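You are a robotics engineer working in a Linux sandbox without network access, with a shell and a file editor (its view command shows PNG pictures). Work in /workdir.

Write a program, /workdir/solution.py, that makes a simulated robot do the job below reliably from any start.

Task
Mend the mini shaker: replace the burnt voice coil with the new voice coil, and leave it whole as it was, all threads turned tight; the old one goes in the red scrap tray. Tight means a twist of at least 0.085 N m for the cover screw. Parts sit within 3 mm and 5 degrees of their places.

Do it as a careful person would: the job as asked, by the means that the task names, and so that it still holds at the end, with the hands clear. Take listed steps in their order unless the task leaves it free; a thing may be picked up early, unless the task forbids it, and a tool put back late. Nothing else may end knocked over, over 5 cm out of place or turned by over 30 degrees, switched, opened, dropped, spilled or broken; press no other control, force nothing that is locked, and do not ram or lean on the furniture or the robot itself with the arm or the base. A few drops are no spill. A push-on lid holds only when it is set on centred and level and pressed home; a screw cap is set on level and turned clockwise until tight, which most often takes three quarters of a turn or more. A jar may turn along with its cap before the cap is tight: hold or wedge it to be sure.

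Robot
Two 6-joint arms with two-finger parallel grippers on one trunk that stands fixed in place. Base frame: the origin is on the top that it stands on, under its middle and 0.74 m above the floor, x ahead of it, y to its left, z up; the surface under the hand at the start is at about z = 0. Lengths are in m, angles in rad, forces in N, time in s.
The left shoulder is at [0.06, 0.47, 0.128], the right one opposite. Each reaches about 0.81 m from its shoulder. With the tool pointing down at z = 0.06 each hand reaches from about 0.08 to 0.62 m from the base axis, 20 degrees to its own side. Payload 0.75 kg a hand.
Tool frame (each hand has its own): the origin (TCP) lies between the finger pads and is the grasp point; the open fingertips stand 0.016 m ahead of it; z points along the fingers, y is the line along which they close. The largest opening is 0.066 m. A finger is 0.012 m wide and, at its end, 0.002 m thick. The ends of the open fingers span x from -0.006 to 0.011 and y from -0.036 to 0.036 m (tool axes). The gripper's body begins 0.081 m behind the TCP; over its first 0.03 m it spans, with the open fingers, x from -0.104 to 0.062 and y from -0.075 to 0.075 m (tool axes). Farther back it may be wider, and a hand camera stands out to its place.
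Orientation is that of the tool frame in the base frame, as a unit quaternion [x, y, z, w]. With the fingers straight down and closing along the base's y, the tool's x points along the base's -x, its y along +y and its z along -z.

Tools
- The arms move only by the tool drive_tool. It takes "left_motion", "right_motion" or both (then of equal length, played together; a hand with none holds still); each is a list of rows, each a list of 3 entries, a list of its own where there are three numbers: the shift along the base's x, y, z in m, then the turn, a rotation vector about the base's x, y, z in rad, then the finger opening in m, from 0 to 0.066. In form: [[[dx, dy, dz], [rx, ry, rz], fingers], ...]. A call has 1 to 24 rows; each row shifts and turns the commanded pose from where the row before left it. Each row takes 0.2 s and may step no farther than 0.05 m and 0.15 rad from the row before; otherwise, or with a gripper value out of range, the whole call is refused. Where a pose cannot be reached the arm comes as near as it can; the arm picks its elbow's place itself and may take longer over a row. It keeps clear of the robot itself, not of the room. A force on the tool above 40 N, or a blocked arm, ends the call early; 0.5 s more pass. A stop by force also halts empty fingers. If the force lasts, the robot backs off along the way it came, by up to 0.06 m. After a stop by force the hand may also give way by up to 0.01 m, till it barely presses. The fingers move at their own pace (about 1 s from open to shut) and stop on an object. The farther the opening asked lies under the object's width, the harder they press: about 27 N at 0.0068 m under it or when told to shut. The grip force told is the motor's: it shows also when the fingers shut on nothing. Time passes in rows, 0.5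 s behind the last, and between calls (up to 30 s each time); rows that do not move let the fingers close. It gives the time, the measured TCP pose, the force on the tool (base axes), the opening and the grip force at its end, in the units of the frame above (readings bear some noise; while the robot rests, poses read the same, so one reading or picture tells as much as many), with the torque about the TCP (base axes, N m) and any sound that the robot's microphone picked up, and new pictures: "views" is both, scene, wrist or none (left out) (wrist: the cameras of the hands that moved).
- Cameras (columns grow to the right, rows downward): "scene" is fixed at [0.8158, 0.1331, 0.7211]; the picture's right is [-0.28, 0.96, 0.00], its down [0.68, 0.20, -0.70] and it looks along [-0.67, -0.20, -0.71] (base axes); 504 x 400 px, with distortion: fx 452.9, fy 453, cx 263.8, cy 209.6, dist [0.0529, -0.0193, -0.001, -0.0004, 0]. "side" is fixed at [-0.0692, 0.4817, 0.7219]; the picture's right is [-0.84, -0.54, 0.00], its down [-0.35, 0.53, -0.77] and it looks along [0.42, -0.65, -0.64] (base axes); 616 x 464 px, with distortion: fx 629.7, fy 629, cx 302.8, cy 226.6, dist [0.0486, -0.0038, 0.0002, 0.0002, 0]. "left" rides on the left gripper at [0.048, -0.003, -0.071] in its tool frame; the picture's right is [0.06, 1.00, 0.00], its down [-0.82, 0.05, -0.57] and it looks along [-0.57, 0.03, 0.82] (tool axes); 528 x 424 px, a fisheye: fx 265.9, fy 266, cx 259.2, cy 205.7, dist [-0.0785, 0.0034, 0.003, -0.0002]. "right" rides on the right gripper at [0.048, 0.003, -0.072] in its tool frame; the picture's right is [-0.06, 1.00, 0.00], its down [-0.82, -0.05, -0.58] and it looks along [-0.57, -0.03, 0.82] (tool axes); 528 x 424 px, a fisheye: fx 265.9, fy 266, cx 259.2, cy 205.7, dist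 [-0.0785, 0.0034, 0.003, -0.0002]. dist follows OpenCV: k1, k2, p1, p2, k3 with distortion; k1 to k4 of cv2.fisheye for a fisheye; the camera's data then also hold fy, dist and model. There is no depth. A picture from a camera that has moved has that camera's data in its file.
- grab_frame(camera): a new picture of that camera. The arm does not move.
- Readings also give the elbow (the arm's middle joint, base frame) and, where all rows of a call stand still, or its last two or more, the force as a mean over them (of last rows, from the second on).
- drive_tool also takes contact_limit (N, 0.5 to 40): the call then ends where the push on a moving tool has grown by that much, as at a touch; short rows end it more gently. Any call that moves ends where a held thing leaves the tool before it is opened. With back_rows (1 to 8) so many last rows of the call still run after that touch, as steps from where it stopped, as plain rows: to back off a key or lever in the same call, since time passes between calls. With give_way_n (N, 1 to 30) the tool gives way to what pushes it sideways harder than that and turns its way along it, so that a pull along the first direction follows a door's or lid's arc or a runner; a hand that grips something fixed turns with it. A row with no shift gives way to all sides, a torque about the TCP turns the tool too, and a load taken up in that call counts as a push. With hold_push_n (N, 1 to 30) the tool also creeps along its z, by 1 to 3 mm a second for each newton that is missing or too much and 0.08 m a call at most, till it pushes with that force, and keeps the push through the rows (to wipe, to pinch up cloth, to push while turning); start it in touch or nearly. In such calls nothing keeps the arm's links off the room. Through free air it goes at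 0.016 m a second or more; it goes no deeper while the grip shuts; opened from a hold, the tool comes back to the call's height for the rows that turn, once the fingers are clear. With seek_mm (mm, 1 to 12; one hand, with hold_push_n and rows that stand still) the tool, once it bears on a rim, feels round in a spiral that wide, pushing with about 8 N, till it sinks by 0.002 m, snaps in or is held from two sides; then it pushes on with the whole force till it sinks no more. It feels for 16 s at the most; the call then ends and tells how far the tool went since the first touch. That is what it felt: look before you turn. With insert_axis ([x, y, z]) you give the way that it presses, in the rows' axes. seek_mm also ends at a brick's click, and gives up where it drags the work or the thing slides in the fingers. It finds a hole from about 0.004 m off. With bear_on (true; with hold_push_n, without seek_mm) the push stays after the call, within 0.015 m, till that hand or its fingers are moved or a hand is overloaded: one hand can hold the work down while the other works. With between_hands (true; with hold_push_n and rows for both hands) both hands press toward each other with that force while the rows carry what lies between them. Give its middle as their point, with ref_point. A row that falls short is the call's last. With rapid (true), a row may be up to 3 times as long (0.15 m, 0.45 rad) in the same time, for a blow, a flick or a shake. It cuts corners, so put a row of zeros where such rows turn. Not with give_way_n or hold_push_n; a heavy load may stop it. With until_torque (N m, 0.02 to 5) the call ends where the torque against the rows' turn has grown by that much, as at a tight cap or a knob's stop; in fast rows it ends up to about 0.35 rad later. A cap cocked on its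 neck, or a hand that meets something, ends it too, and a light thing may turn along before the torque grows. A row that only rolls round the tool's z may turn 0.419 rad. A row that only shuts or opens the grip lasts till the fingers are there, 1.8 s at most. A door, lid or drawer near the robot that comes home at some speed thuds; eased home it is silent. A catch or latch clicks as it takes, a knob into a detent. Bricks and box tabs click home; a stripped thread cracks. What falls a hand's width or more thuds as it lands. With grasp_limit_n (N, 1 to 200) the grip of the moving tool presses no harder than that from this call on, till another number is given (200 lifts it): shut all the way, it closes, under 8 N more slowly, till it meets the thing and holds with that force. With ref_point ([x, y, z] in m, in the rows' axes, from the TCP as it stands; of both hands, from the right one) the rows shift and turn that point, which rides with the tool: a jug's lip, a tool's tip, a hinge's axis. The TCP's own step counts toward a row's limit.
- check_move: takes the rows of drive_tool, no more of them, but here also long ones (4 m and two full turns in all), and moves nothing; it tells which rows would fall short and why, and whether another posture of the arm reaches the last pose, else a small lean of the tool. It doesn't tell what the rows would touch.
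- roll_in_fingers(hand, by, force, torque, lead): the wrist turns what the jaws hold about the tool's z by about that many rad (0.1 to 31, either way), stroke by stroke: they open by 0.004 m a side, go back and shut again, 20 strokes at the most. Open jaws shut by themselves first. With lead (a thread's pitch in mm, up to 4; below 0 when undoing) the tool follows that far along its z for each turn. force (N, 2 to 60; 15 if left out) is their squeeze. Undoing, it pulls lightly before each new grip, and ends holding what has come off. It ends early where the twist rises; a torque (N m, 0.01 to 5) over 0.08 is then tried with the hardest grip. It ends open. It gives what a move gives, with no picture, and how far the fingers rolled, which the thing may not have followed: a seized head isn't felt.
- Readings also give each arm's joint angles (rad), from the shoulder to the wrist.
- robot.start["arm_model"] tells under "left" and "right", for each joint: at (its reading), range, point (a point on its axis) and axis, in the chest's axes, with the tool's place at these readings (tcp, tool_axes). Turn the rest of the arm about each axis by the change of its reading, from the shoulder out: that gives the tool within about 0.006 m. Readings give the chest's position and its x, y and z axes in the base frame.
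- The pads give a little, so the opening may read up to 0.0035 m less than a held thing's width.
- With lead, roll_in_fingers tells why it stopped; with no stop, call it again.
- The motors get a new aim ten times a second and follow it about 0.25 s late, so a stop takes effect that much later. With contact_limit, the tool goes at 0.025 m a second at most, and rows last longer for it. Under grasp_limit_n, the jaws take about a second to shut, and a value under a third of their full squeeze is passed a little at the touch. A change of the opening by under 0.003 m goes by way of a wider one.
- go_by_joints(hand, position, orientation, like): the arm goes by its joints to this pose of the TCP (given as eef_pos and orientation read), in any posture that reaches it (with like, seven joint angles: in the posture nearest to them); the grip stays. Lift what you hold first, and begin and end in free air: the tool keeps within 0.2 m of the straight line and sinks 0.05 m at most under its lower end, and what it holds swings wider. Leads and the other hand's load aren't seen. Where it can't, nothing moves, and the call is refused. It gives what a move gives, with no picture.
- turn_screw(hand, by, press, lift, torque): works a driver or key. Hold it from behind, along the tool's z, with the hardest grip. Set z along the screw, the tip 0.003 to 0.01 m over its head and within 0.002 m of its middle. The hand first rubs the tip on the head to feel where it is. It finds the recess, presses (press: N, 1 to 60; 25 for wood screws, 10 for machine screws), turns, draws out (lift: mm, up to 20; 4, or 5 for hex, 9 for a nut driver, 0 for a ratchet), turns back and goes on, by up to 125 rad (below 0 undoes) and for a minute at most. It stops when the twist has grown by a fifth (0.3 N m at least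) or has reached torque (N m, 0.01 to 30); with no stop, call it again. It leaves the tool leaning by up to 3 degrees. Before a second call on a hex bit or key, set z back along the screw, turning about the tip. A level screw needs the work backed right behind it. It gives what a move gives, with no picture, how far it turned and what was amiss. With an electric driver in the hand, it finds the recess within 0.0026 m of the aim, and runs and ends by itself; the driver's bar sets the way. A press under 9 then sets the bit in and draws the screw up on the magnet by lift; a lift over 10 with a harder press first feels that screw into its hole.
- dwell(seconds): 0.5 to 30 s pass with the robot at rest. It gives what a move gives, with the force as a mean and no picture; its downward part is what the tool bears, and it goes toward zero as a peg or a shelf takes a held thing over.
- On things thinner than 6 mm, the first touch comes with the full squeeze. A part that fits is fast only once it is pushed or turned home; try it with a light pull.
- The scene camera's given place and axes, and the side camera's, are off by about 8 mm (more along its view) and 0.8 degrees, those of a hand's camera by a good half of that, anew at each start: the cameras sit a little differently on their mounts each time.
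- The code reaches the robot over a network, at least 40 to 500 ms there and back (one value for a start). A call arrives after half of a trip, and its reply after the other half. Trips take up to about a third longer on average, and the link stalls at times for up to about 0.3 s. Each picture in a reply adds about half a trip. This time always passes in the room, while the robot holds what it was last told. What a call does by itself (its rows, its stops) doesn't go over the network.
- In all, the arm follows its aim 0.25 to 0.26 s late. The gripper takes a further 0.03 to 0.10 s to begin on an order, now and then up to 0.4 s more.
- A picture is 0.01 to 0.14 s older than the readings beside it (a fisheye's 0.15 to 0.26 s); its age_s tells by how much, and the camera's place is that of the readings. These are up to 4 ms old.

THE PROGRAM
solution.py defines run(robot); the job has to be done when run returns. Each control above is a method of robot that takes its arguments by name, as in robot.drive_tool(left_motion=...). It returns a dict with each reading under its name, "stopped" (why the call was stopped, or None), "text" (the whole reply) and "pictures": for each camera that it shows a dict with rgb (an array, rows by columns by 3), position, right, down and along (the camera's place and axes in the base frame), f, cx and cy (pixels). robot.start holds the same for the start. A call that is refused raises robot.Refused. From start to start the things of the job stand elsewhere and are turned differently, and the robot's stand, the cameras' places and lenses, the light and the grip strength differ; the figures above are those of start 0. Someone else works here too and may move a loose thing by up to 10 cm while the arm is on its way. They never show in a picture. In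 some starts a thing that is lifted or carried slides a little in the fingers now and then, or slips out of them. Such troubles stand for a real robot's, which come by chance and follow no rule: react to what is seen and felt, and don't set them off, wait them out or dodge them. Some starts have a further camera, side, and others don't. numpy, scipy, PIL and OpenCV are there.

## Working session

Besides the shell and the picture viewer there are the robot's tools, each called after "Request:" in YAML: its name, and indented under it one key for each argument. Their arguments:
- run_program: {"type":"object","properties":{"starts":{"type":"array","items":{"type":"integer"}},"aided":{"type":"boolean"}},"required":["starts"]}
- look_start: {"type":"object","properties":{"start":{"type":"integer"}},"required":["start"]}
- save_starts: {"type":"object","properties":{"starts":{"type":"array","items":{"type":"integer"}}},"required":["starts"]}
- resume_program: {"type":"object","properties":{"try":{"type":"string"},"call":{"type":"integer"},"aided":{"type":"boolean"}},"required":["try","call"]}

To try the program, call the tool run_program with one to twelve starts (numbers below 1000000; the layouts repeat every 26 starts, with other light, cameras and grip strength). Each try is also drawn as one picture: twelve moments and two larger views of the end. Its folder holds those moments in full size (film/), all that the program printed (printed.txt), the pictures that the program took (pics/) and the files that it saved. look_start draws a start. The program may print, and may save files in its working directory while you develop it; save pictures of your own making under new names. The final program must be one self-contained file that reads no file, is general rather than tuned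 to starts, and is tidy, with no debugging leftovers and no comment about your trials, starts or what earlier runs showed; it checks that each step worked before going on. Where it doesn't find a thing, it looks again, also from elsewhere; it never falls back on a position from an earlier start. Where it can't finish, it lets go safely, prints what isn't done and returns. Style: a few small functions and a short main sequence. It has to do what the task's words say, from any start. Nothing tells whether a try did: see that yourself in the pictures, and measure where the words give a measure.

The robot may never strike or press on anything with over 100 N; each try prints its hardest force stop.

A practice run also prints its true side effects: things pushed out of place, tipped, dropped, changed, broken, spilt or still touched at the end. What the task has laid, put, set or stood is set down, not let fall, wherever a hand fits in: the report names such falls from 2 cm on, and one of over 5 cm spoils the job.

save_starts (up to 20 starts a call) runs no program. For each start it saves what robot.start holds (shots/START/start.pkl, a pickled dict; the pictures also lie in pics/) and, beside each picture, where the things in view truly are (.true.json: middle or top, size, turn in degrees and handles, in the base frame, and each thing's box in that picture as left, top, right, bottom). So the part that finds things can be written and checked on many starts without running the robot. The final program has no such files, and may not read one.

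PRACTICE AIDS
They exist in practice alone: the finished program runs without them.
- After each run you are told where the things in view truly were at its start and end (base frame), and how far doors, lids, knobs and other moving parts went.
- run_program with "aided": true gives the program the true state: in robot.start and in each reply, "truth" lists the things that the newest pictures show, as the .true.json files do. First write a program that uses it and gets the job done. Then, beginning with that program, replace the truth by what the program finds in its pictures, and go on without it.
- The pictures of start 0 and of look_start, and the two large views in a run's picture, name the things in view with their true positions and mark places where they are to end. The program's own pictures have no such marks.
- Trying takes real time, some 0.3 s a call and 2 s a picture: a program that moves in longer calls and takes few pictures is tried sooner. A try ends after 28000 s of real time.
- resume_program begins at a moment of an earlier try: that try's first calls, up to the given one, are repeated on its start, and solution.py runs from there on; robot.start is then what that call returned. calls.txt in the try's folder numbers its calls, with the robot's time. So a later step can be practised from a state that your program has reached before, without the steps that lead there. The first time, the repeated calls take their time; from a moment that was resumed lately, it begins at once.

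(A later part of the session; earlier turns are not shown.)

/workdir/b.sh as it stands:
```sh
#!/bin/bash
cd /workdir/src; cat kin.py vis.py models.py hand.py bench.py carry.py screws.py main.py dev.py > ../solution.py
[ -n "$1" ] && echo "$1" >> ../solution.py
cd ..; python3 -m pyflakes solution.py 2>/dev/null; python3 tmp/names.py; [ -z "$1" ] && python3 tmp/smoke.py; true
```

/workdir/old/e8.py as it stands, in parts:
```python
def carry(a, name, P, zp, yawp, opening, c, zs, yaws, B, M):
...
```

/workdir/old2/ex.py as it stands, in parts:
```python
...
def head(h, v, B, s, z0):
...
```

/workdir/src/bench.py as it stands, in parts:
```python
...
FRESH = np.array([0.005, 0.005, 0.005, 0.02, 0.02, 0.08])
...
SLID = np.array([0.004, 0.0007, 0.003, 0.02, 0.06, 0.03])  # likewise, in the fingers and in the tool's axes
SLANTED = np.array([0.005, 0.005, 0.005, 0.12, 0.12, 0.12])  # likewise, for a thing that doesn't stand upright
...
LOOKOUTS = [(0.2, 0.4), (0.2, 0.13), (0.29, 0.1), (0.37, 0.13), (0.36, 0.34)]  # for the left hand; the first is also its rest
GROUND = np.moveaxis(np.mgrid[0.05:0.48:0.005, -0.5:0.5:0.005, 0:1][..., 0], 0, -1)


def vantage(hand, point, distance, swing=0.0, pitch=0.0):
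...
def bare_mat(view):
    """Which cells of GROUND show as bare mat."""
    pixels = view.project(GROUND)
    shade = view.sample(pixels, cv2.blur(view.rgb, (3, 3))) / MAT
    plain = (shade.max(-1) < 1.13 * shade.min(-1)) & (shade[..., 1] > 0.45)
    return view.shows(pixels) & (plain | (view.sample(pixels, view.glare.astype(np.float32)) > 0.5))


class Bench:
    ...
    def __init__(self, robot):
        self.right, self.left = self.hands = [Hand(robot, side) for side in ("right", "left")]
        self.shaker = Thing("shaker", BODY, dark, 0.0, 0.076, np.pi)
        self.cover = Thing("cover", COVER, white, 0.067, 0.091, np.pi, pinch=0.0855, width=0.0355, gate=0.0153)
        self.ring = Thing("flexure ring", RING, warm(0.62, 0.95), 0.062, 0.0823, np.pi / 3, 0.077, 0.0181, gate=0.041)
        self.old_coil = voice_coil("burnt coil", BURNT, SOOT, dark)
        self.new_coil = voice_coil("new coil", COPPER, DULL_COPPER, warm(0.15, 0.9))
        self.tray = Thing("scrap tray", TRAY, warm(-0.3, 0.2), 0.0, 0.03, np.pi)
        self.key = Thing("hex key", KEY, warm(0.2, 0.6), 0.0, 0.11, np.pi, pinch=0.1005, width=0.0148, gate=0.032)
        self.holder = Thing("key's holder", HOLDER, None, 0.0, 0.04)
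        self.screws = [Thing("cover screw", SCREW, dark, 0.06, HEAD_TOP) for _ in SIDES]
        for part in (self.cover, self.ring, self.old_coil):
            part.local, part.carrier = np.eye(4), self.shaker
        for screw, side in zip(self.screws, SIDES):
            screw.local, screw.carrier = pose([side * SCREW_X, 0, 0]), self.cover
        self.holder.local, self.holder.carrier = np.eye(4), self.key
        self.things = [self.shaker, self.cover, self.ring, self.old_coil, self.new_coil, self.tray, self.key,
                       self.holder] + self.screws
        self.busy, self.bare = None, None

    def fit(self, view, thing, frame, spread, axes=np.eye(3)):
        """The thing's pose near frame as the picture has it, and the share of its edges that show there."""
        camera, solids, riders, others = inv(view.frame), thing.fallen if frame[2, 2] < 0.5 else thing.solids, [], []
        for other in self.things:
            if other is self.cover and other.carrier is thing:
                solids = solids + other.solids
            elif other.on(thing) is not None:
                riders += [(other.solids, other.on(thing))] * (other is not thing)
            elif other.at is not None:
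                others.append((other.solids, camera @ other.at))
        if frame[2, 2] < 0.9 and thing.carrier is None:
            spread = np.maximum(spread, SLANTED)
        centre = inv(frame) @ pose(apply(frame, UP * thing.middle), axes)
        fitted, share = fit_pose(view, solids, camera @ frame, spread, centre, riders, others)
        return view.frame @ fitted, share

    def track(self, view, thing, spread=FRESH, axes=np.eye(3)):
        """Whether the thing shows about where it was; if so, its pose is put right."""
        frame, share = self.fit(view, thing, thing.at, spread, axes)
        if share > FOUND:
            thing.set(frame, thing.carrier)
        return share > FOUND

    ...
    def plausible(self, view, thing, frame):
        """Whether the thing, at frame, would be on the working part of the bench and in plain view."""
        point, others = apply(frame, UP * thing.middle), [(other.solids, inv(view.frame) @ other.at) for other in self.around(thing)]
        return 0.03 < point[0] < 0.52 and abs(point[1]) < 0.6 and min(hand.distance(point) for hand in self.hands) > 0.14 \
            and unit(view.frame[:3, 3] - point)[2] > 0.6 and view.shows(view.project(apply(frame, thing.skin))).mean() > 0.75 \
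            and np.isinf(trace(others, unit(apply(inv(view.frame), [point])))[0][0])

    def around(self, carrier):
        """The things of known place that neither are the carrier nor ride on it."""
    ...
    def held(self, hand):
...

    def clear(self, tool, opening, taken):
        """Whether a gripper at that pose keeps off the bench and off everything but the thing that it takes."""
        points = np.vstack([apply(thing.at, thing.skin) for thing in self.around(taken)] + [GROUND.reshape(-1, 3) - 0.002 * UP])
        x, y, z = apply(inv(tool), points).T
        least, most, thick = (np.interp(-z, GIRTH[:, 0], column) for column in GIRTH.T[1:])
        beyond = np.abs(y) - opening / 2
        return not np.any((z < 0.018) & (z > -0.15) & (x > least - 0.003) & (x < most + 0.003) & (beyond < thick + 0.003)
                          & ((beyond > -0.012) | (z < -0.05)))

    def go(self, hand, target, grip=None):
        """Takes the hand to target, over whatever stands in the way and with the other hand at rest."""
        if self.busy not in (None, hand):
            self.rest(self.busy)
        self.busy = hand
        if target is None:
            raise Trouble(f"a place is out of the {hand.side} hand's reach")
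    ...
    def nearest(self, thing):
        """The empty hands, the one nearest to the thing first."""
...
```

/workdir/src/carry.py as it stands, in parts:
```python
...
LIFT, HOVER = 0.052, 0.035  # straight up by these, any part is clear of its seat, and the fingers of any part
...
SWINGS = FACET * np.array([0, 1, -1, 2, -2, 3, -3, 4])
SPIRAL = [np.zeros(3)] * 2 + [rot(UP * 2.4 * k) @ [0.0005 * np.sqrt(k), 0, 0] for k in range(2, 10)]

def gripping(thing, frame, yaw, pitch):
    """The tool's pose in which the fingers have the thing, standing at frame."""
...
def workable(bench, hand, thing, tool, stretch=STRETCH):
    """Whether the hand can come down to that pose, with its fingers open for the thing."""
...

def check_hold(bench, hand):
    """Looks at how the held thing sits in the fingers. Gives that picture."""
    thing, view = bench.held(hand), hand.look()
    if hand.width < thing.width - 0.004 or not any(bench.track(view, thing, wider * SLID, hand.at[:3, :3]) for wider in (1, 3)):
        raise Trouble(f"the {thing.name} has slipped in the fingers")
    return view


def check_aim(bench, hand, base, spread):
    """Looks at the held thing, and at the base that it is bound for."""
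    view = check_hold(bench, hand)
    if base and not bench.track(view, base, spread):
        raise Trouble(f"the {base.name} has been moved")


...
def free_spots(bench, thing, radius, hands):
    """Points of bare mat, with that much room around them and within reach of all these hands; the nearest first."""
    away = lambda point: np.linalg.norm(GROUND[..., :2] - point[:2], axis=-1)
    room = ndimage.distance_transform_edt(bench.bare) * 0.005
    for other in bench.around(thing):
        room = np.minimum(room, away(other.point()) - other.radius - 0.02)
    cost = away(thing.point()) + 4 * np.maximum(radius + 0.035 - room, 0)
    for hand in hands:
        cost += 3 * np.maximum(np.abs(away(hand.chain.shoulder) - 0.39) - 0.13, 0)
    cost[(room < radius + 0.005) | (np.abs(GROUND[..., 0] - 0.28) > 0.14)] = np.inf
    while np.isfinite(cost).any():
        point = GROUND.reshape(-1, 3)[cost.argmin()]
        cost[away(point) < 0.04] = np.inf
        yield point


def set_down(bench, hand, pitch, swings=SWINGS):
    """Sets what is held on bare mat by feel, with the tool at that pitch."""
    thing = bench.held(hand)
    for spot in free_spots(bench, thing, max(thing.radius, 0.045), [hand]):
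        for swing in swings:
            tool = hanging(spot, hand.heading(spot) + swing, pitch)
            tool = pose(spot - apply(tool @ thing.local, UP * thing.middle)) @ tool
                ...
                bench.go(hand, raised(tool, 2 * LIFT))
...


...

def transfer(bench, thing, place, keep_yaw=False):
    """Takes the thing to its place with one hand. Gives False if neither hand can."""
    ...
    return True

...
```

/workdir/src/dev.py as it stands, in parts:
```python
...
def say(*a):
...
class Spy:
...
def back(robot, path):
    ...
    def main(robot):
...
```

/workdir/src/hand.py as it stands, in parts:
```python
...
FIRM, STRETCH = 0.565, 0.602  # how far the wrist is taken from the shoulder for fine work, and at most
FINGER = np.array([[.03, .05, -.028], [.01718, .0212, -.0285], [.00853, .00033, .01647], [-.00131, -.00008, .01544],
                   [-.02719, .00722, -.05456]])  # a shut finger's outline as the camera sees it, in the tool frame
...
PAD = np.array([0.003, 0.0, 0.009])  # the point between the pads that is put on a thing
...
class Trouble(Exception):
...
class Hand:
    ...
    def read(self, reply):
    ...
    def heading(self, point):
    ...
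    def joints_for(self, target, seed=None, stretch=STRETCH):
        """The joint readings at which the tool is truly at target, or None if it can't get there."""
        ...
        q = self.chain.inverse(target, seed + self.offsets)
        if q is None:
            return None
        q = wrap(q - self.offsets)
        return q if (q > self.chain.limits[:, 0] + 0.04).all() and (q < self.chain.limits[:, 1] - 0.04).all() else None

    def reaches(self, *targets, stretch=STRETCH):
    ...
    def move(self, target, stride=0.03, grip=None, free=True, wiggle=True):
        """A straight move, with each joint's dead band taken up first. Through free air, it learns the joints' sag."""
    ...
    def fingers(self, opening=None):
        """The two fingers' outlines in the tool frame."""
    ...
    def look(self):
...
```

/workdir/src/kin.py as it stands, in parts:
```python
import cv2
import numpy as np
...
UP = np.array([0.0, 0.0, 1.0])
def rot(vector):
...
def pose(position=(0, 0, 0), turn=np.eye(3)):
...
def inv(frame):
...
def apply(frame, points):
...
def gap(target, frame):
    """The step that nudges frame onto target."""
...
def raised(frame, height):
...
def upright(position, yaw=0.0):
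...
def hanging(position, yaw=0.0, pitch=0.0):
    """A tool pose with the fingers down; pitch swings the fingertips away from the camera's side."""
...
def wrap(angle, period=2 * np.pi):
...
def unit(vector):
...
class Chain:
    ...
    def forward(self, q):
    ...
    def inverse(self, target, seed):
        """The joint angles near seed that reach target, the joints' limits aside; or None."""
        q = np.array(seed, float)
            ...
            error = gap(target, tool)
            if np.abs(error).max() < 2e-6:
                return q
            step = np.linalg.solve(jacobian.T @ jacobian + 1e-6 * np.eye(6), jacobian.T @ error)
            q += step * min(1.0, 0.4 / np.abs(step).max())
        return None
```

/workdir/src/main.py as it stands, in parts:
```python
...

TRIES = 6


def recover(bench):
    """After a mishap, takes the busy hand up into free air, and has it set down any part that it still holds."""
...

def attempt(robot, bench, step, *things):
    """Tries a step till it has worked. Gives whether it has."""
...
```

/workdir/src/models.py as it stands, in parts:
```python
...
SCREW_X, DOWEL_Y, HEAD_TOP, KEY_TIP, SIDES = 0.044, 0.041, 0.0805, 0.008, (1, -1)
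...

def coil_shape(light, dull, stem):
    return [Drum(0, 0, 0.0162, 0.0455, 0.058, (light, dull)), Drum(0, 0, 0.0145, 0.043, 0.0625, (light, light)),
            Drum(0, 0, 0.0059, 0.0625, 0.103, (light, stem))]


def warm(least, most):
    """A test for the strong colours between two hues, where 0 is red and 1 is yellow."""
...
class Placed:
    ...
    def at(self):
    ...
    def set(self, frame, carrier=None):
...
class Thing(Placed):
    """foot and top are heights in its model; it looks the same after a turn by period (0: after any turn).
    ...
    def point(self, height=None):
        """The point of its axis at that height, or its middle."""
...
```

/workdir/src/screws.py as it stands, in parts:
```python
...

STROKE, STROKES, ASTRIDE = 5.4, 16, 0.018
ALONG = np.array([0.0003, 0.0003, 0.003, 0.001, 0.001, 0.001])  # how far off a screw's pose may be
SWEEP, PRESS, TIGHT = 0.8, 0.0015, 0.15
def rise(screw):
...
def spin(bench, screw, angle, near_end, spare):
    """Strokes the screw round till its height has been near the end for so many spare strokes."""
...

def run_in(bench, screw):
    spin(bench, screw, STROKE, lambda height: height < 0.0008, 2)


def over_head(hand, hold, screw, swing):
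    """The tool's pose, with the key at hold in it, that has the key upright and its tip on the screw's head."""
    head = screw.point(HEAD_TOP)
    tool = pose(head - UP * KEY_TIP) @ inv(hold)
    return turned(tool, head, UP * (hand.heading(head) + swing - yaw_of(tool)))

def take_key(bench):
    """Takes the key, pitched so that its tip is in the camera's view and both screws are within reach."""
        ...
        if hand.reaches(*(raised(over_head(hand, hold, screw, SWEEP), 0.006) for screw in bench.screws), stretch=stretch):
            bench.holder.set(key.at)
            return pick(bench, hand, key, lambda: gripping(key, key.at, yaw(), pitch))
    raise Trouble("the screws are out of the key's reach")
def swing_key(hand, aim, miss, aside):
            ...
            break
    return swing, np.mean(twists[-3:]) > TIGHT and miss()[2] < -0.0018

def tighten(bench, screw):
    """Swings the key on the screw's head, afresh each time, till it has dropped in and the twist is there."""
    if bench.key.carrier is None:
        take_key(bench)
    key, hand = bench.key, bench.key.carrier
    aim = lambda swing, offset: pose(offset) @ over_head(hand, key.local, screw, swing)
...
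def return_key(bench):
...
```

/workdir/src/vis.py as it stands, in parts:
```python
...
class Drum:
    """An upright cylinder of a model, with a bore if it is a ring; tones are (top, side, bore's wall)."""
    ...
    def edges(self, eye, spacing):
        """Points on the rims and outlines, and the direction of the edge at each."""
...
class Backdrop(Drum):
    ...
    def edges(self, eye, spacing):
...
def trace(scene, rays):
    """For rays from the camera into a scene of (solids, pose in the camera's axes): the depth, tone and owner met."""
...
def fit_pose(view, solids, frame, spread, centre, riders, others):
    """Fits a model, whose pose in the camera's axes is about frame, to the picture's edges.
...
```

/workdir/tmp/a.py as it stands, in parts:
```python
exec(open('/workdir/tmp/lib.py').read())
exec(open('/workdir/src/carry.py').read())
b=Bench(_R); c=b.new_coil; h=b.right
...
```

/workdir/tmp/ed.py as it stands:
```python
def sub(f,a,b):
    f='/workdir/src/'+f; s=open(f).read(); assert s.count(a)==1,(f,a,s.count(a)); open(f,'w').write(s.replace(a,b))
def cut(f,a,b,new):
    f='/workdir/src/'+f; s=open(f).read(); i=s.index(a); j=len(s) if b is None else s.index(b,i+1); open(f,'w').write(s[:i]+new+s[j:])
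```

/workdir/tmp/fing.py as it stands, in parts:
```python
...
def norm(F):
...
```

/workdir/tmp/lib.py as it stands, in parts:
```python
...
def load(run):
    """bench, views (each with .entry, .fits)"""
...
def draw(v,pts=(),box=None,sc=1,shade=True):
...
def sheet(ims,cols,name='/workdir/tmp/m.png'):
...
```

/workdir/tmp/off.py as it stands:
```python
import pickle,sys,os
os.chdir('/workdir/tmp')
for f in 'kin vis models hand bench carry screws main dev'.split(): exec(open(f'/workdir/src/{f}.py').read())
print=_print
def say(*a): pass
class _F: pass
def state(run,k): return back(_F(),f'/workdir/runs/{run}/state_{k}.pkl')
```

View /workdir/tmp/m.png

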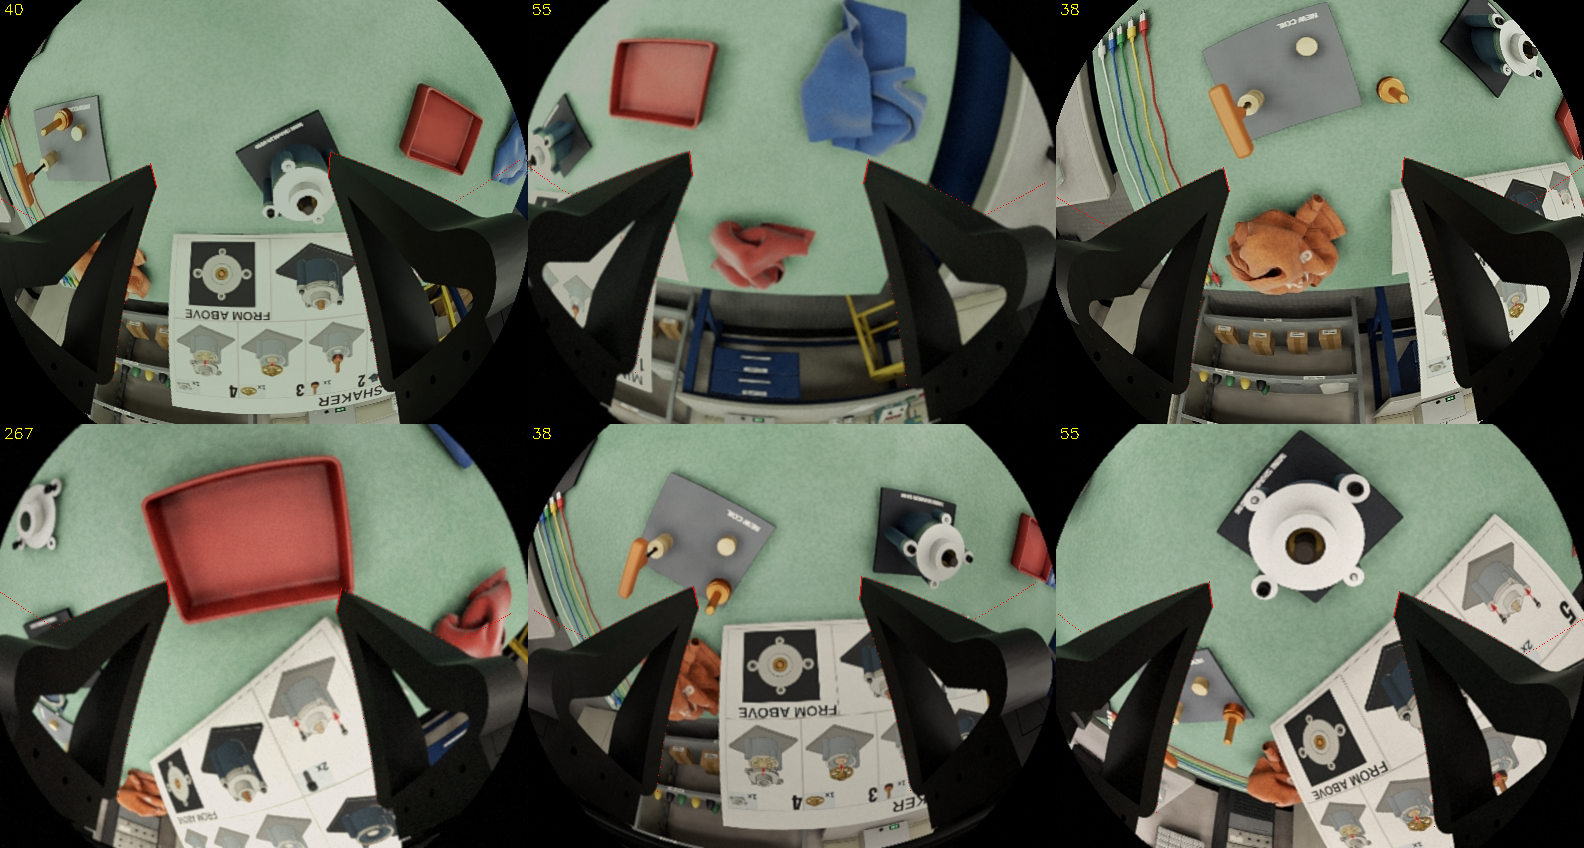

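```bash
cd /workdir && cat > tmp/e1.py <<'E'
exec(open('/workdir/tmp/ed.py').read())
sub('kin.py','''that reach target, the joints' limits aside; or None."""''','''that come nearest to target, the joints' limits aside."""''')
sub('kin.py','''            if np.abs(error).max() < 2e-6:
                return q
''','''            if np.abs(error).max() < 2e-6:
                break
''')
sub('kin.py','''np.abs(step).max())
        return None''','''np.abs(step).max())
        return q''')
sub('hand.py','''        if q is None:
            return None
        q = wrap(q - self.offsets)
''','''        if np.abs(gap(target, self.chain.forward(q))).max() > 1e-5 or q[4] < STRAIGHT:
            return None
        q = wrap(q - self.offsets)
''')
sub('hand.py','''FINGER = np''','''STRAIGHT = 0.3  # a wrist that is bent less than this can't be steered
FINGER = np''')
# models
cut('models.py','def coil_shape','def warm','''def coil_shape(light, dull, stem):
    return [Drum(0, 0, 0.0162, 0.045, 0.058, (light, dull)), Drum(0, 0, 0.0145, 0.043, 0.05, (dull, dull)),
            Drum(0, 0, 0.0145, 0.05, 0.0625, (light, light)), Drum(0, 0, 0.0059, 0.0625, 0.1035, (light, stem))]


''')
# bench
sub('bench.py','''GROUND = np.moveaxis(np.mgrid[0.05:0.48:0.005, -0.5:0.5:0.005, 0:1][..., 0], 0, -1)
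''','''GROUND = np.moveaxis(np.mgrid[0.05:0.48:0.005, -0.5:0.5:0.005, 0:1][..., 0], 0, -1)
POST = np.vstack([Drum(0, 0, 0.11, low, low + 0.02, None).edges(UP, 0.01)[0] for low in np.arange(4) * 0.04])
''')
sub('bench.py','''        points = np.vstack([apply(thing.at, thing.skin) for thing in self.around(taken)] + [GROUND.reshape(-1, 3) - 0.002 * UP])
''','''        points = np.vstack([apply(thing.at, thing.skin) for thing in self.around(taken)] + [self.fixtures])
''')
sub('bench.py','''keeps off the bench and off everything but''','''keeps off the bench, the robot and everything but''')
sub('bench.py','''        self.busy, self.bare = None, None
''','''        self.fixtures = np.vstack([GROUND.reshape(-1, 3) - 0.002 * UP, POST * [0.6, 0.6, 1]]
                                  + [POST + hand.chain.shoulder * [1, 1, 0] for hand in self.hands])
        self.busy, self.bare = None, None
''')
sub('bench.py','''    def track(self, view, thing, spread=FRESH, axes=np.eye(3)):
        """Whether the thing shows about where it was; if so, its pose is put right."""
        frame, share = self.fit(view, thing, thing.at, spread, axes)''','''    def track(self, view, thing, spread=FRESH, axes=np.eye(3), sunk=0.0):
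        """Whether the thing shows about where it was, or sunk by so much; if so, its pose is put right."""
        frame, share = self.fit(view, thing, raised(thing.at, -sunk), spread, axes)''')
sub('bench.py','''            and np.isinf(trace(others, unit(apply(inv(view.frame), [point])))[0][0])''',
'''            and trace(others, unit(apply(inv(view.frame), [point])))[0][0] > np.linalg.norm(view.frame[:3, 3] - point)''')
sub('bench.py','''        self.holder = Thing(''','''        self.key.stances += [raised(stance, HEAD_TOP - 0.004 - KEY_TIP) for stance in self.key.stances]
        self.holder = Thing(''')
# carry
cut('carry.py','def check_hold','def check_aim','''def check_hold(bench, hand):
    """Looks at how the held thing sits in the fingers. Gives that picture."""
    thing, view = bench.held(hand), hand.look()
    for wider, sunk in ((1, 0), (3, 0), (2, 0.007), (2, 0.014)):
        if hand.width > thing.width - 0.004 and bench.track(view, thing, wider * SLID, hand.at[:3, :3], sunk):
            return view
    raise Trouble(f"the {thing.name} has slipped in the fingers")


''')
cut('carry.py','def set_down','def transfer','''def set_down(bench, hand, pitch, suits=lambda frame: True):
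    """Sets what is held on bare mat by feel, with the tool at that pitch, where its pose there suits."""
    thing = bench.held(hand)
    for spot in free_spots(bench, thing, max(thing.radius, 0.045), [hand]):
        for swing in SWINGS:
            tool = hanging(spot, hand.heading(spot) + swing, pitch)
            tool = pose(spot - apply(tool @ thing.local, UP * thing.middle)) @ tool
            tool = raised(tool, -apply(tool @ thing.local, thing.skin)[:, 2].min())
            if workable(bench, hand, thing, tool) and hand.reaches(raised(tool, 2 * LIFT)) and suits(tool @ thing.local):
                bench.go(hand, raised(tool, 2 * LIFT))
                hand.move(raised(tool, 0.012), 0.015)
                hand.lower(tool)
                return release(bench, hand)
    raise Trouble(f"there is no room for the {thing.name}")


def stand_up(bench, coil):
    """Stands a lying coil on its foot by a swing of the wrist, or else lays it where there is room for that."""
    hand = bench.nearest(coil)[0]
    tool = lambda frame, pitch, flip=0.0, lift=0.0015: raised(
        gripping(coil, frame, np.arctan2(frame[1, 2], frame[0, 2]) + flip, pitch), lift)
    if workable(bench, hand, coil, tool(coil.at, -0.6)):
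        pick(bench, hand, coil, lambda: tool(coil.at, -0.6))
        set_down(bench, hand, 1.02)
        return coil.set(upright(coil.point(coil.foot) * [1, 1, 0] - UP * coil.foot))
    roomy = lambda frame: all(workable(bench, hand, coil, pose(0.015 * aside) @ tool(frame, -0.6))
                              for aside in rot(np.outer(SWINGS, UP))[:, 0])
    for grasp in product((0, 0.2, -0.2, 0.4, -0.4), (0, np.pi), (0.0015, 0.0045)):
        if workable(bench, hand, coil, tool(coil.at, *grasp)):
            pick(bench, hand, coil, lambda: tool(coil.at, *grasp))
            return set_down(bench, hand, grasp[0], roomy)
    raise Trouble(f"the {coil.name} lies out of the fingers' reach")


''')
sub('kin.py','import cv2','from itertools import product\n\nimport cv2')
m=open('/workdir/src/main.py').read(); i=m.index('def recover'); j=m.index('def attempt'); rec=m[i:j]
open('/workdir/src/main.py','w').write(m[:i]+m[j:])
open('/workdir/src/carry.py','a').write('\n\n'+rec.rstrip()+'\n')
sub('main.py','TRIES = 6','TRIES = 8')
# screws
sub('screws.py','''def run_in(bench, screw):
    spin(bench, screw, STROKE, lambda height: height < 0.0008, 2)
''','''def run_in(bench, screw):
    """Runs the screw down to its seat, where the fingers may roll off its head."""
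    try:
        spin(bench, screw, STROKE, lambda height: height < DOWN, 2)
    except Trouble:
        if rise(screw) > DOWN:
            raise
        recover(bench)
''')
sub('screws.py','STROKE, STROKES, ASTRIDE = 5.4, 16, 0.018','STROKE, STROKES, ASTRIDE, DOWN = 5.4, 16, 0.018, 0.001')
sub('screws.py','''            bench.holder.set(key.at)
''','''            bench.holder.set(bench.holder.at)
''')
sub('screws.py',"return swing, np.mean(twists[-3:]) > TIGHT and miss()[2] < -0.0018","return swing, np.mean(twists[-3:]) > TIGHT and np.hypot(*miss()[:2]) < 0.003")
sub('screws.py','''    if bench.key.carrier is None:
        take_key(bench)
    key, hand''','''    if bench.key.carrier and apply(bench.key.local, UP * bench.key.pinch)[2] > PAD[2] + 0.006:
        return_key(bench)
    if bench.key.carrier is None:
        take_key(bench)
    key, hand''')
E
python3 tmp/e1.py && ./b.sh && cat > tmp/q3.py <<'E'
exec(open('/workdir/tmp/off.py').read())
import time
for run,n in (('039_start29',332),('039_start28',319),('039_start32',311)):
    b=state(run,7); c=b.new_coil; h=b.right
    L=pickle.load(open(f'/workdir/runs/{run}/log.pkl','rb')); f=[e for e in L if e['name']=='fit' and e['n']==n][0]; c.set(f['after'])
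    last=[None]
    def go(hand,t,grip=None): last[0]=t
    b.go=go; h.move=lambda *a,**k:0
    def pick(bench,hand,thing,tool):
        t=tool(); print(' pick',(t[:3,3]*1e3).round(),'q',hand.joints_for(t)); thing.local=inv(t)@thing.at; thing.carrier=hand; hand.q=hand.joints_for(t)
    def lower(t): h.q=h.joints_for(t); print(' down',(t[:3,3]*1e3).round(),'q',h.q,'tilt',np.degrees(c.tilt).round())
    h.lower=lower
    def release(b,h): c.set(c.at)
    print(run)
    for k in range(3):
        t0=time.time()
        if c.tilt>1: stand_up(b,c); print(' %.1fs'%(time.time()-t0))
E
python3 tmp/q3.py
```

```text
unused: ['DOWEL_Y', 'resume', 'truth']
Not done: finding the shaker, looking over the bench, undoing the first screw, undoing the second screw, taking the cover off, taking the flexure ring out, scrapping the burnt coil, fitting the new coil, fitting the flexure ring, fitting the cover, running the first screw in, running the second screw in, tightening the first screw, tightening the second screw, putting the key back.
screw, undoing the second screw, taking the cover off, taking the flexure ring out, scrapping the burnt coil, fitting the new coil, fitting the flexure ring, fitting the cover, running the first screw in, running the second screw in, tightening the first screw, tightening the second screw, putting the key back.
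[30 0] END cpu 3

039_start29Traceback (most recent call last):
  File "/workdir/tmp/q3.py", line 17, in <module>
    if c.tilt>1: stand_up(b,c); print(' %.1fs'%(time.time()-t0))
                 ~~~~~~~~^^^^^
  File "<string>", line 77, in g
  File "<string>", line 178, in stand_up
Trouble: the new coil lies out of the fingers' reach
```

```bash
cd /workdir && cat > tmp/q7.py <<'E'
exec(open('/workdir/tmp/off.py').read())
b=state('039_start29',7); c=b.new_coil; h=b.right
L=pickle.load(open('/workdir/runs/039_start29/log.pkl','rb')); f=[e for e in L if e['name']=='fit' and e['n']==332][0]; c.set(f['after'])
print(c.point(.043)*1e3,c.point(.085)*1e3,c.point(.103)*1e3,b.shaker.point()*1e3)
P=apply(b.shaker.at,b.shaker.skin)
for pinch in (.085,.073):
  c.pinch=pinch
  for flip,pitch in ((0,0),(0,.2),(0,.4),(np.pi,0),(np.pi,-.2),(np.pi,-.4)):
    tool=raised(gripping(c,c.at,np.arctan2(c.at[1,2],c.at[0,2])+flip,pitch),.0045)
    x,y,z=apply(inv(tool),P).T
    least, most, thick = (np.interp(-z, GIRTH[:, 0], column) for column in GIRTH.T[1:])
    beyond = np.abs(y) - c.opening / 2
    bad=(z < 0.018) & (z > -0.15) & (x > least - 0.003) & (x < most + 0.003) & (beyond < thick + 0.003)& ((beyond > -0.012) | (z < -0.05))
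    print(pinch,round(flip),pitch,bad.sum(),(np.c_[x,y,z,P[:,2]][bad][:4]*1e3).round().tolist())
E
python3 tmp/q7.py
```

```text
[ 310.69 -214.21   12.98] [ 303.37 -172.87   11.95] [ 300.24 -155.15   11.52] [ 306.03 -105.48   37.85]
0.085 0 0 44 [[9.0, 19.0, 17.0, 8.0], [1.0, -18.0, 17.0, 8.0], [4.0, -11.0, 17.0, 8.0], [7.0, -4.0, 17.0, 8.0]]
0.085 0 0.2 6 [[11.0, 19.0, 16.0, 8.0], [3.0, -18.0, 18.0, 8.0], [6.0, -11.0, 17.0, 8.0], [9.0, -4.0, 16.0, 8.0]]
0.085 0 0.4 4 [[12.0, 19.0, 14.0, 8.0], [5.0, -18.0, 17.0, 8.0], [7.0, -11.0, 16.0, 8.0], [10.0, -4.0, 15.0, 8.0]]
0.085 3 0 17 [[-3.0, -19.0, 17.0, 8.0], [5.0, 18.0, 17.0, 8.0], [2.0, 11.0, 17.0, 8.0], [-1.0, 4.0, 17.0, 8.0]]
0.085 3 -0.2 4 [[-5.0, -19.0, 16.0, 8.0], [3.0, 18.0, 18.0, 8.0], [0.0, 11.0, 17.0, 8.0], [-3.0, 4.0, 16.0, 8.0]]
0.085 3 -0.4 3 [[1.0, 18.0, 17.0, 8.0], [-1.0, 11.0, 16.0, 8.0], [-4.0, 4.0, 15.0, 8.0]]
0.073 0 0 4 [[-3.0, 19.0, 18.0, 8.0], [-5.0, -4.0, 18.0, 8.0], [-2.0, 3.0, 18.0, 8.0], [1.0, 9.0, 18.0, 8.0]]
0.073 0 0.2 1 [[3.0, 9.0, 18.0, 8.0]]
0.073 0 0.4 1 [[5.0, 9.0, 18.0, 8.0]]
0.073 3 0 4 [[9.0, -19.0, 18.0, 8.0], [11.0, 4.0, 18.0, 8.0], [8.0, -3.0, 18.0, 8.0], [5.0, -9.0, 18.0, 8.0]]
0.073 3 -0.2 1 [[3.0, -9.0, 18.0, 8.0]]
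0.073 3 -0.4 1 [[1.0, -9.0, 18.0, 8.0]]
```

```bash
cd /workdir && cat > tmp/e2.py <<'E'
exec(open('/workdir/tmp/ed.py').read())
sub('bench.py','''        if frame[2, 2] < 0.9 and thing.carrier is None:
            spread = np.maximum(spread, SLANTED)
        centre = inv(frame) @ pose(apply(frame, UP * thing.middle), axes)
        fitted, share = fit_pose(view, solids, camera @ frame, spread, centre, riders, others)
        return view.frame @ fitted, share
''','''        slanted = frame[2, 2] < 0.9 and thing.carrier is None
        centre = inv(frame) @ pose(apply(frame, UP * thing.middle), axes)
        fitted, share = fit_pose(view, solids, camera @ frame, np.maximum(spread, SLANTED * slanted), centre, riders, others)
        frame = view.frame @ fitted
        sight, sunk = frame[:3, 3] - view.frame[:3, 3], -apply(frame, thing.skin)[:, 2].min()
        return pose(sight / sight[2] * sunk) @ frame if slanted and sunk > 0 else frame, share
''')
sub('bench.py','frame[:3, 3] - view.frame[:3, 3], -apply','apply(frame, UP * thing.middle) - view.frame[:3, 3], -apply')
E
python3 tmp/e2.py; sed -i "s/c.set(f\['after'\])/c.set(raised(f['after'],max(0,-apply(f['after'],c.skin)[:,2].min())))/" tmp/q3.py; python3 tmp/q3.py
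```

```text
039_start29
 pick [ 303. -172.   29.] q [ 0.8   0.21  2.01  0.2   0.77 -1.05]
 down [ 426. -243.   29.] q [ 0.55  0.3   1.88 -0.03  0.72  0.04] tilt 91.0
 0.1s
 pick [ 432. -240.   23.] q [ 0.55  0.85  1.04 -0.03  1.82  0.04]
 down [ 419. -257.   50.] q [ 0.15  0.6   1.64  0.87  1.47 -2.3 ] tilt 1.0
 0.0s
039_start28
 pick [ 205. -278.   18.] q [ 1.41 -0.05  2.6  -0.88  0.84 -0.87]
 down [ 319. -505.   51.] q [-0.7   0.27  2.25  0.8   1.43 -2.64] tilt 12.0
 0.0s
039_start32Traceback (most recent call last):
  File "/workdir/tmp/q3.py", line 17, in <module>
    if c.tilt>1: stand_up(b,c); print(' %.1fs'%(time.time()-t0))
                 ~~~~~~~~^^^^^
  File "<string>", line 77, in g
  File "<string>", line 178, in stand_up
Trouble: the new coil lies out of the fingers' reach
```

```bash
cd /workdir && cat > tmp/e3.py <<'E'
exec(open('/workdir/tmp/ed.py').read())
sub('bench.py','Drum(0, 0, 0.11, low','Drum(0, 0, 0.09, low')
sub('bench.py','POST * [0.6, 0.6, 1]]','POST * [0.7, 0.7, 1]]')
sub('bench.py','np.mgrid[0.05:0.48:0.005','np.mgrid[0.05:0.6:0.005')
cut('bench.py','    def clear','    def go(','''    def clear(self, tool, opening, taken):
        """Whether a gripper at that pose keeps off everything but the thing that it takes.

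        Its body also has to keep well over whatever lies on the mat, the more so towards the bench's back.
        """
        litter = GROUND[~self.bare]
        litter = np.vstack([litter + 0.02 * UP, litter + np.outer(np.maximum(litter[:, 0] - 0.44, 0.045), UP)])
        points = np.vstack([apply(thing.at, thing.skin) for thing in self.around(taken)] + [self.fixtures])
        x, y, z = np.vstack([apply(inv(tool), points), (far := apply(inv(tool), litter))[far[:, 2] < -0.055]]).T
        least, most, thick = (np.interp(-z, GIRTH[:, 0], column) for column in GIRTH.T[1:])
        beyond = np.abs(y) - opening / 2
        return not np.any((z < 0.018) & (z > -0.15) & (x > least - 0.003) & (x < most + 0.003) & (beyond < thick + 0.003)
                          & ((beyond > -0.012) | (z < -0.05)))

''')
sub('dev.py',"    return b\ndef dev","    if b.bare is not None: b.bare = np.pad(b.bare, ((0, GROUND.shape[0] - b.bare.shape[0]), (0, 0)))\n    return b\ndef dev")
E
python3 tmp/e3.py; python3 tmp/q3.py
cat > tmp/q8.py <<'E'
exec(open('/workdir/tmp/off.py').read())
ims=[]
for s in (28,29,30,32,37,47):
    b=state(f'039_start{s}',7); im=np.repeat(b.bare[...,None]*255,3,2).astype(np.uint8)
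    for t in b.things:
        p=t.point(); cv2.circle(im,(int((p[1]+.5)/.005),int((p[0]-.05)/.005)),int(t.radius/.005),(0,0,255),1)
    ims.append(cv2.resize(im,None,fx=2.5,fy=2.5,interpolation=0))
cv2.imwrite('m.png',np.vstack([np.hstack(ims[:3]),np.hstack(ims[3:])]))
E
python3 tmp/q8.py
```

```text
039_start29
 pick [ 303. -172.   29.] q [ 0.8   0.21  2.01  0.2   0.77 -1.05]
 down [ 400. -478.   29.] q [ 0.09  0.16  2.09 -0.28  0.88  1.84] tilt 91.0
 0.3s
 pick [ 400. -485.   23.] q [-0.36  0.31  2.03  0.59  1.1   0.87]
 down [ 394. -471.   50.] q [-0.52  0.14  2.49  1.46  0.94 -2.5 ] tilt 1.0
 0.0s
039_start28
 pick [ 210. -279.   21.] q [ 0.91 -0.11  2.46 -0.    0.8  -2.06]
 down [ 329. -511.   21.] q [-0.15 -0.02  2.36 -0.    0.81  0.74] tilt 105.0
 0.1s
 pick [ 332. -515.   18.] q [-0.37  0.32  2.03  0.3   1.35  0.37]
 down [ 316. -503.   51.] q [-0.85 -0.01  2.72  1.36  1.06 -2.64] tilt 12.0
 0.0s
039_start32
 pick [ 197. -318.   20.] q [ 0.7  -0.12  2.51  0.12  0.9   0.68]Traceback (most recent call last):
  File "/workdir/tmp/q3.py", line 17, in <module>
    if c.tilt>1: stand_up(b,c); print(' %.1fs'%(time.time()-t0))
                 ~~~~~~~~^^^^^
  File "<string>", line 78, in g
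  File "<string>", line 177, in stand_up
  File "<string>", line 78, in g
  File "<string>", line 160, in set_down
Trouble: there is no room for the new coil
```

View /workdir/tmp/m.png

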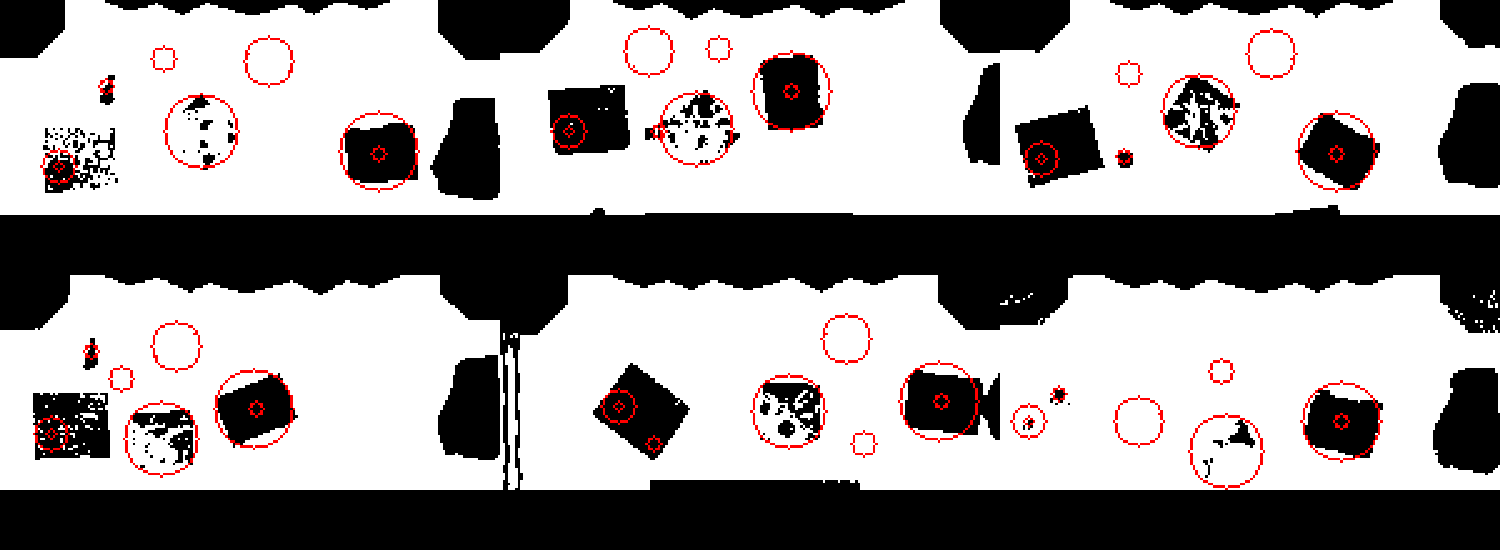

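```bash
cd /workdir && cat > tmp/q9.py <<'E'
exec(open('/workdir/tmp/lib.py').read())
ims=[]
for s in (47,28,37):
    b,V=load(f'039_start{s}'); L=open(f'/workdir/runs/039_start{s}/say.txt').read(); import re
    a=int(re.search(r'KEPT 1 (\d+)',L).group(1)); z=int(re.search(r'KEPT 2 (\d+)',L).group(1))
    W=[v for v in V if a<v.n<=z]
    for v in (W[0],W[4]):
        sh=cv2.blur(v.rgb,(5,5))/MAT; g=2*sh[...,1]/(sh[...,0]+sh[...,2]+1e-3)
        ims+= [draw(v,sc=.75),cv2.resize(cv2.applyColorMap(((g-.8)/.3*255).clip(0,255).astype(np.uint8),cv2.COLORMAP_JET),None,fx=.75,fy=.75)]
sheet(ims,4)
E
python3 tmp/q9.py
```

```text
(no output)
```

View /workdir/tmp/m.png

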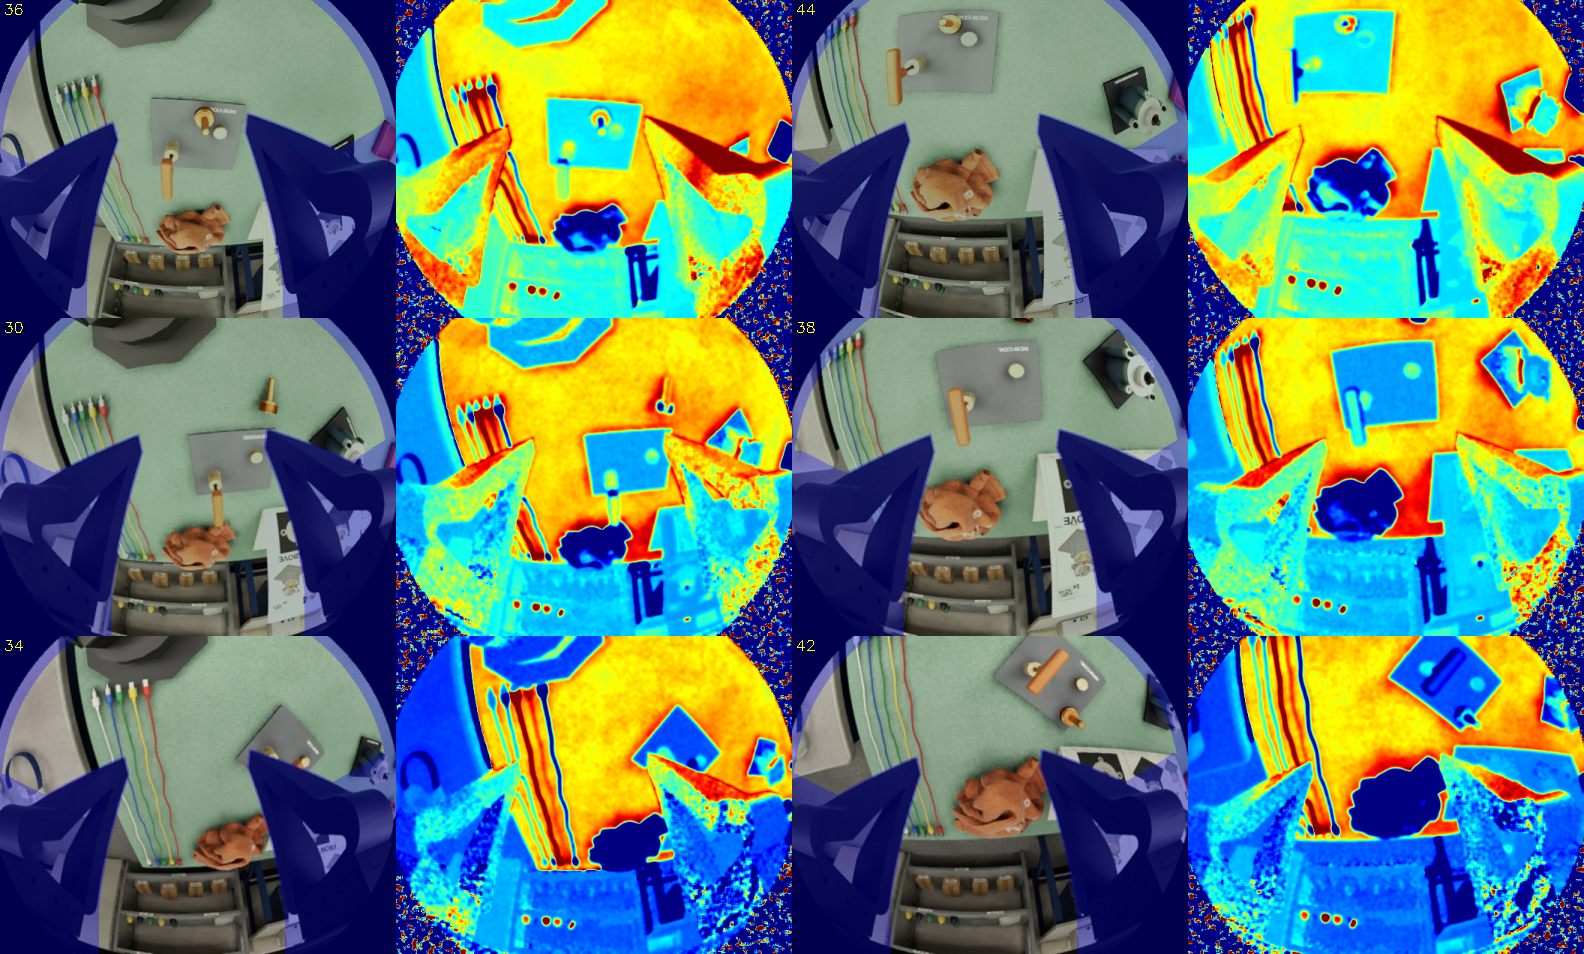

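```bash
cd /workdir && cat > tmp/e4.py <<'E'
exec(open('/workdir/tmp/ed.py').read())
sub('bench.py','''cv2.blur(view.rgb, (3, 3))) / MAT
    plain = (shade.max(-1) < 1.13 * shade.min(-1)) & (shade[..., 1] > 0.45)''','''cv2.blur(view.rgb, (4, 4))) / MAT
    plain = (shade.max(-1) < 1.13 * shade.min(-1)) & (shade[..., 1] > np.maximum(0.97 * shade.mean(-1), 0.45))''')
sub('bench.py','-0.5:0.5:0.005','-0.6:0.6:0.005')
sub('bench.py','litter + 0.02 * UP, litter + np.outer(np.maximum(litter[:, 0] - 0.44, 0.045), UP)','litter + 0.012 * UP, litter + np.outer(np.maximum(litter[:, 0] - 0.44, 0.03), UP)')
s=open('/workdir/src/carry.py').read().replace(', -0.6)',', TIPPED)').replace('set_down(bench, hand, 1.02)','set_down(bench, hand, RIGHTED)')
s=s.replace("SPIRAL = [","TIPPED, RIGHTED = -0.5, 1.0  # the tool's pitch for taking a lying coil, and for letting it fall onto its foot\nSPIRAL = [")
s=s.replace("cost[(room < radius + 0.005) | (np.abs(GROUND[..., 0] - 0.28) > 0.14)] = np.inf","cost[(room < radius + 0.005) | (np.abs(GROUND[..., :2] - [0.28, 0]) > [0.14, 0.46]).any(-1)] = np.inf")
open('/workdir/src/carry.py','w').write(s)
sub('dev.py',"b.bare = np.pad(b.bare, ((0, GROUND.shape[0] - b.bare.shape[0]), (0, 0)))","b.bare = np.pad(b.bare, ((0, GROUND.shape[0] - b.bare.shape[0]), ((GROUND.shape[1] - b.bare.shape[1]) // 2,) * 2))")
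E
python3 tmp/e4.py; python3 tmp/q3.py
cat > tmp/q9.py <<'E'
exec(open('/workdir/tmp/lib.py').read())
ims=[]
for s in (28,29,30,32,37,47):
    b,V=load(f'039_start{s}'); L=open(f'/workdir/runs/039_start{s}/say.txt').read(); import re
    a=int(re.search(r'KEPT 1 (\d+)',L).group(1)); z=int(re.search(r'KEPT 2 (\d+)',L).group(1))
    B=np.any([bare_mat(v) for v in V if a<v.n<=z],0)
    ims.append(cv2.resize(np.repeat(B[...,None]*255,3,2).astype(np.uint8),None,fx=2,fy=2,interpolation=0))
sheet(ims,3)
E
python3 tmp/q9.py
```

```text
039_start29
 pick [ 303. -172.   29.] q [ 0.8   0.21  2.01  0.2   0.77 -1.05]
 down [ 366. -468.   29.] q [ 0.14  0.07  2.22 -0.29  0.85  1.86] tilt 91.0
 0.5s
 pick [ 366. -474.   23.] q [-0.31  0.19  2.17  0.52  1.01  0.91]
 down [ 169. -324.   51.] q [ 1.29  0.29  2.2  -0.36  1.57  2.94] tilt 5.0
 0.4s
039_start28
 pick [ 206. -278.   18.] q [ 1.33 -0.1   2.59 -0.76  0.78 -1.05]
 down [ 203. -342.   52.] q [ 1.44  0.13  2.46 -0.69  1.41  2.74] tilt 19.0
 0.2s
039_start32
 pick [ 197. -318.   20.] q [ 0.7  -0.12  2.51  0.12  0.9   0.68]
 down [ 146. -273.   20.] q [ 1.34 -0.17  2.55 -0.33  0.79 -1.2 ] tilt 105.0
 0.2s
 pick [ 157. -277.   18.] q [ 0.7  -0.01  2.49  0.48  0.98  0.74]
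 down [142. 137.  52.] q [ 1.2   0.74  1.35  1.18  0.85 -1.77] tilt 19.0
 0.3s
```

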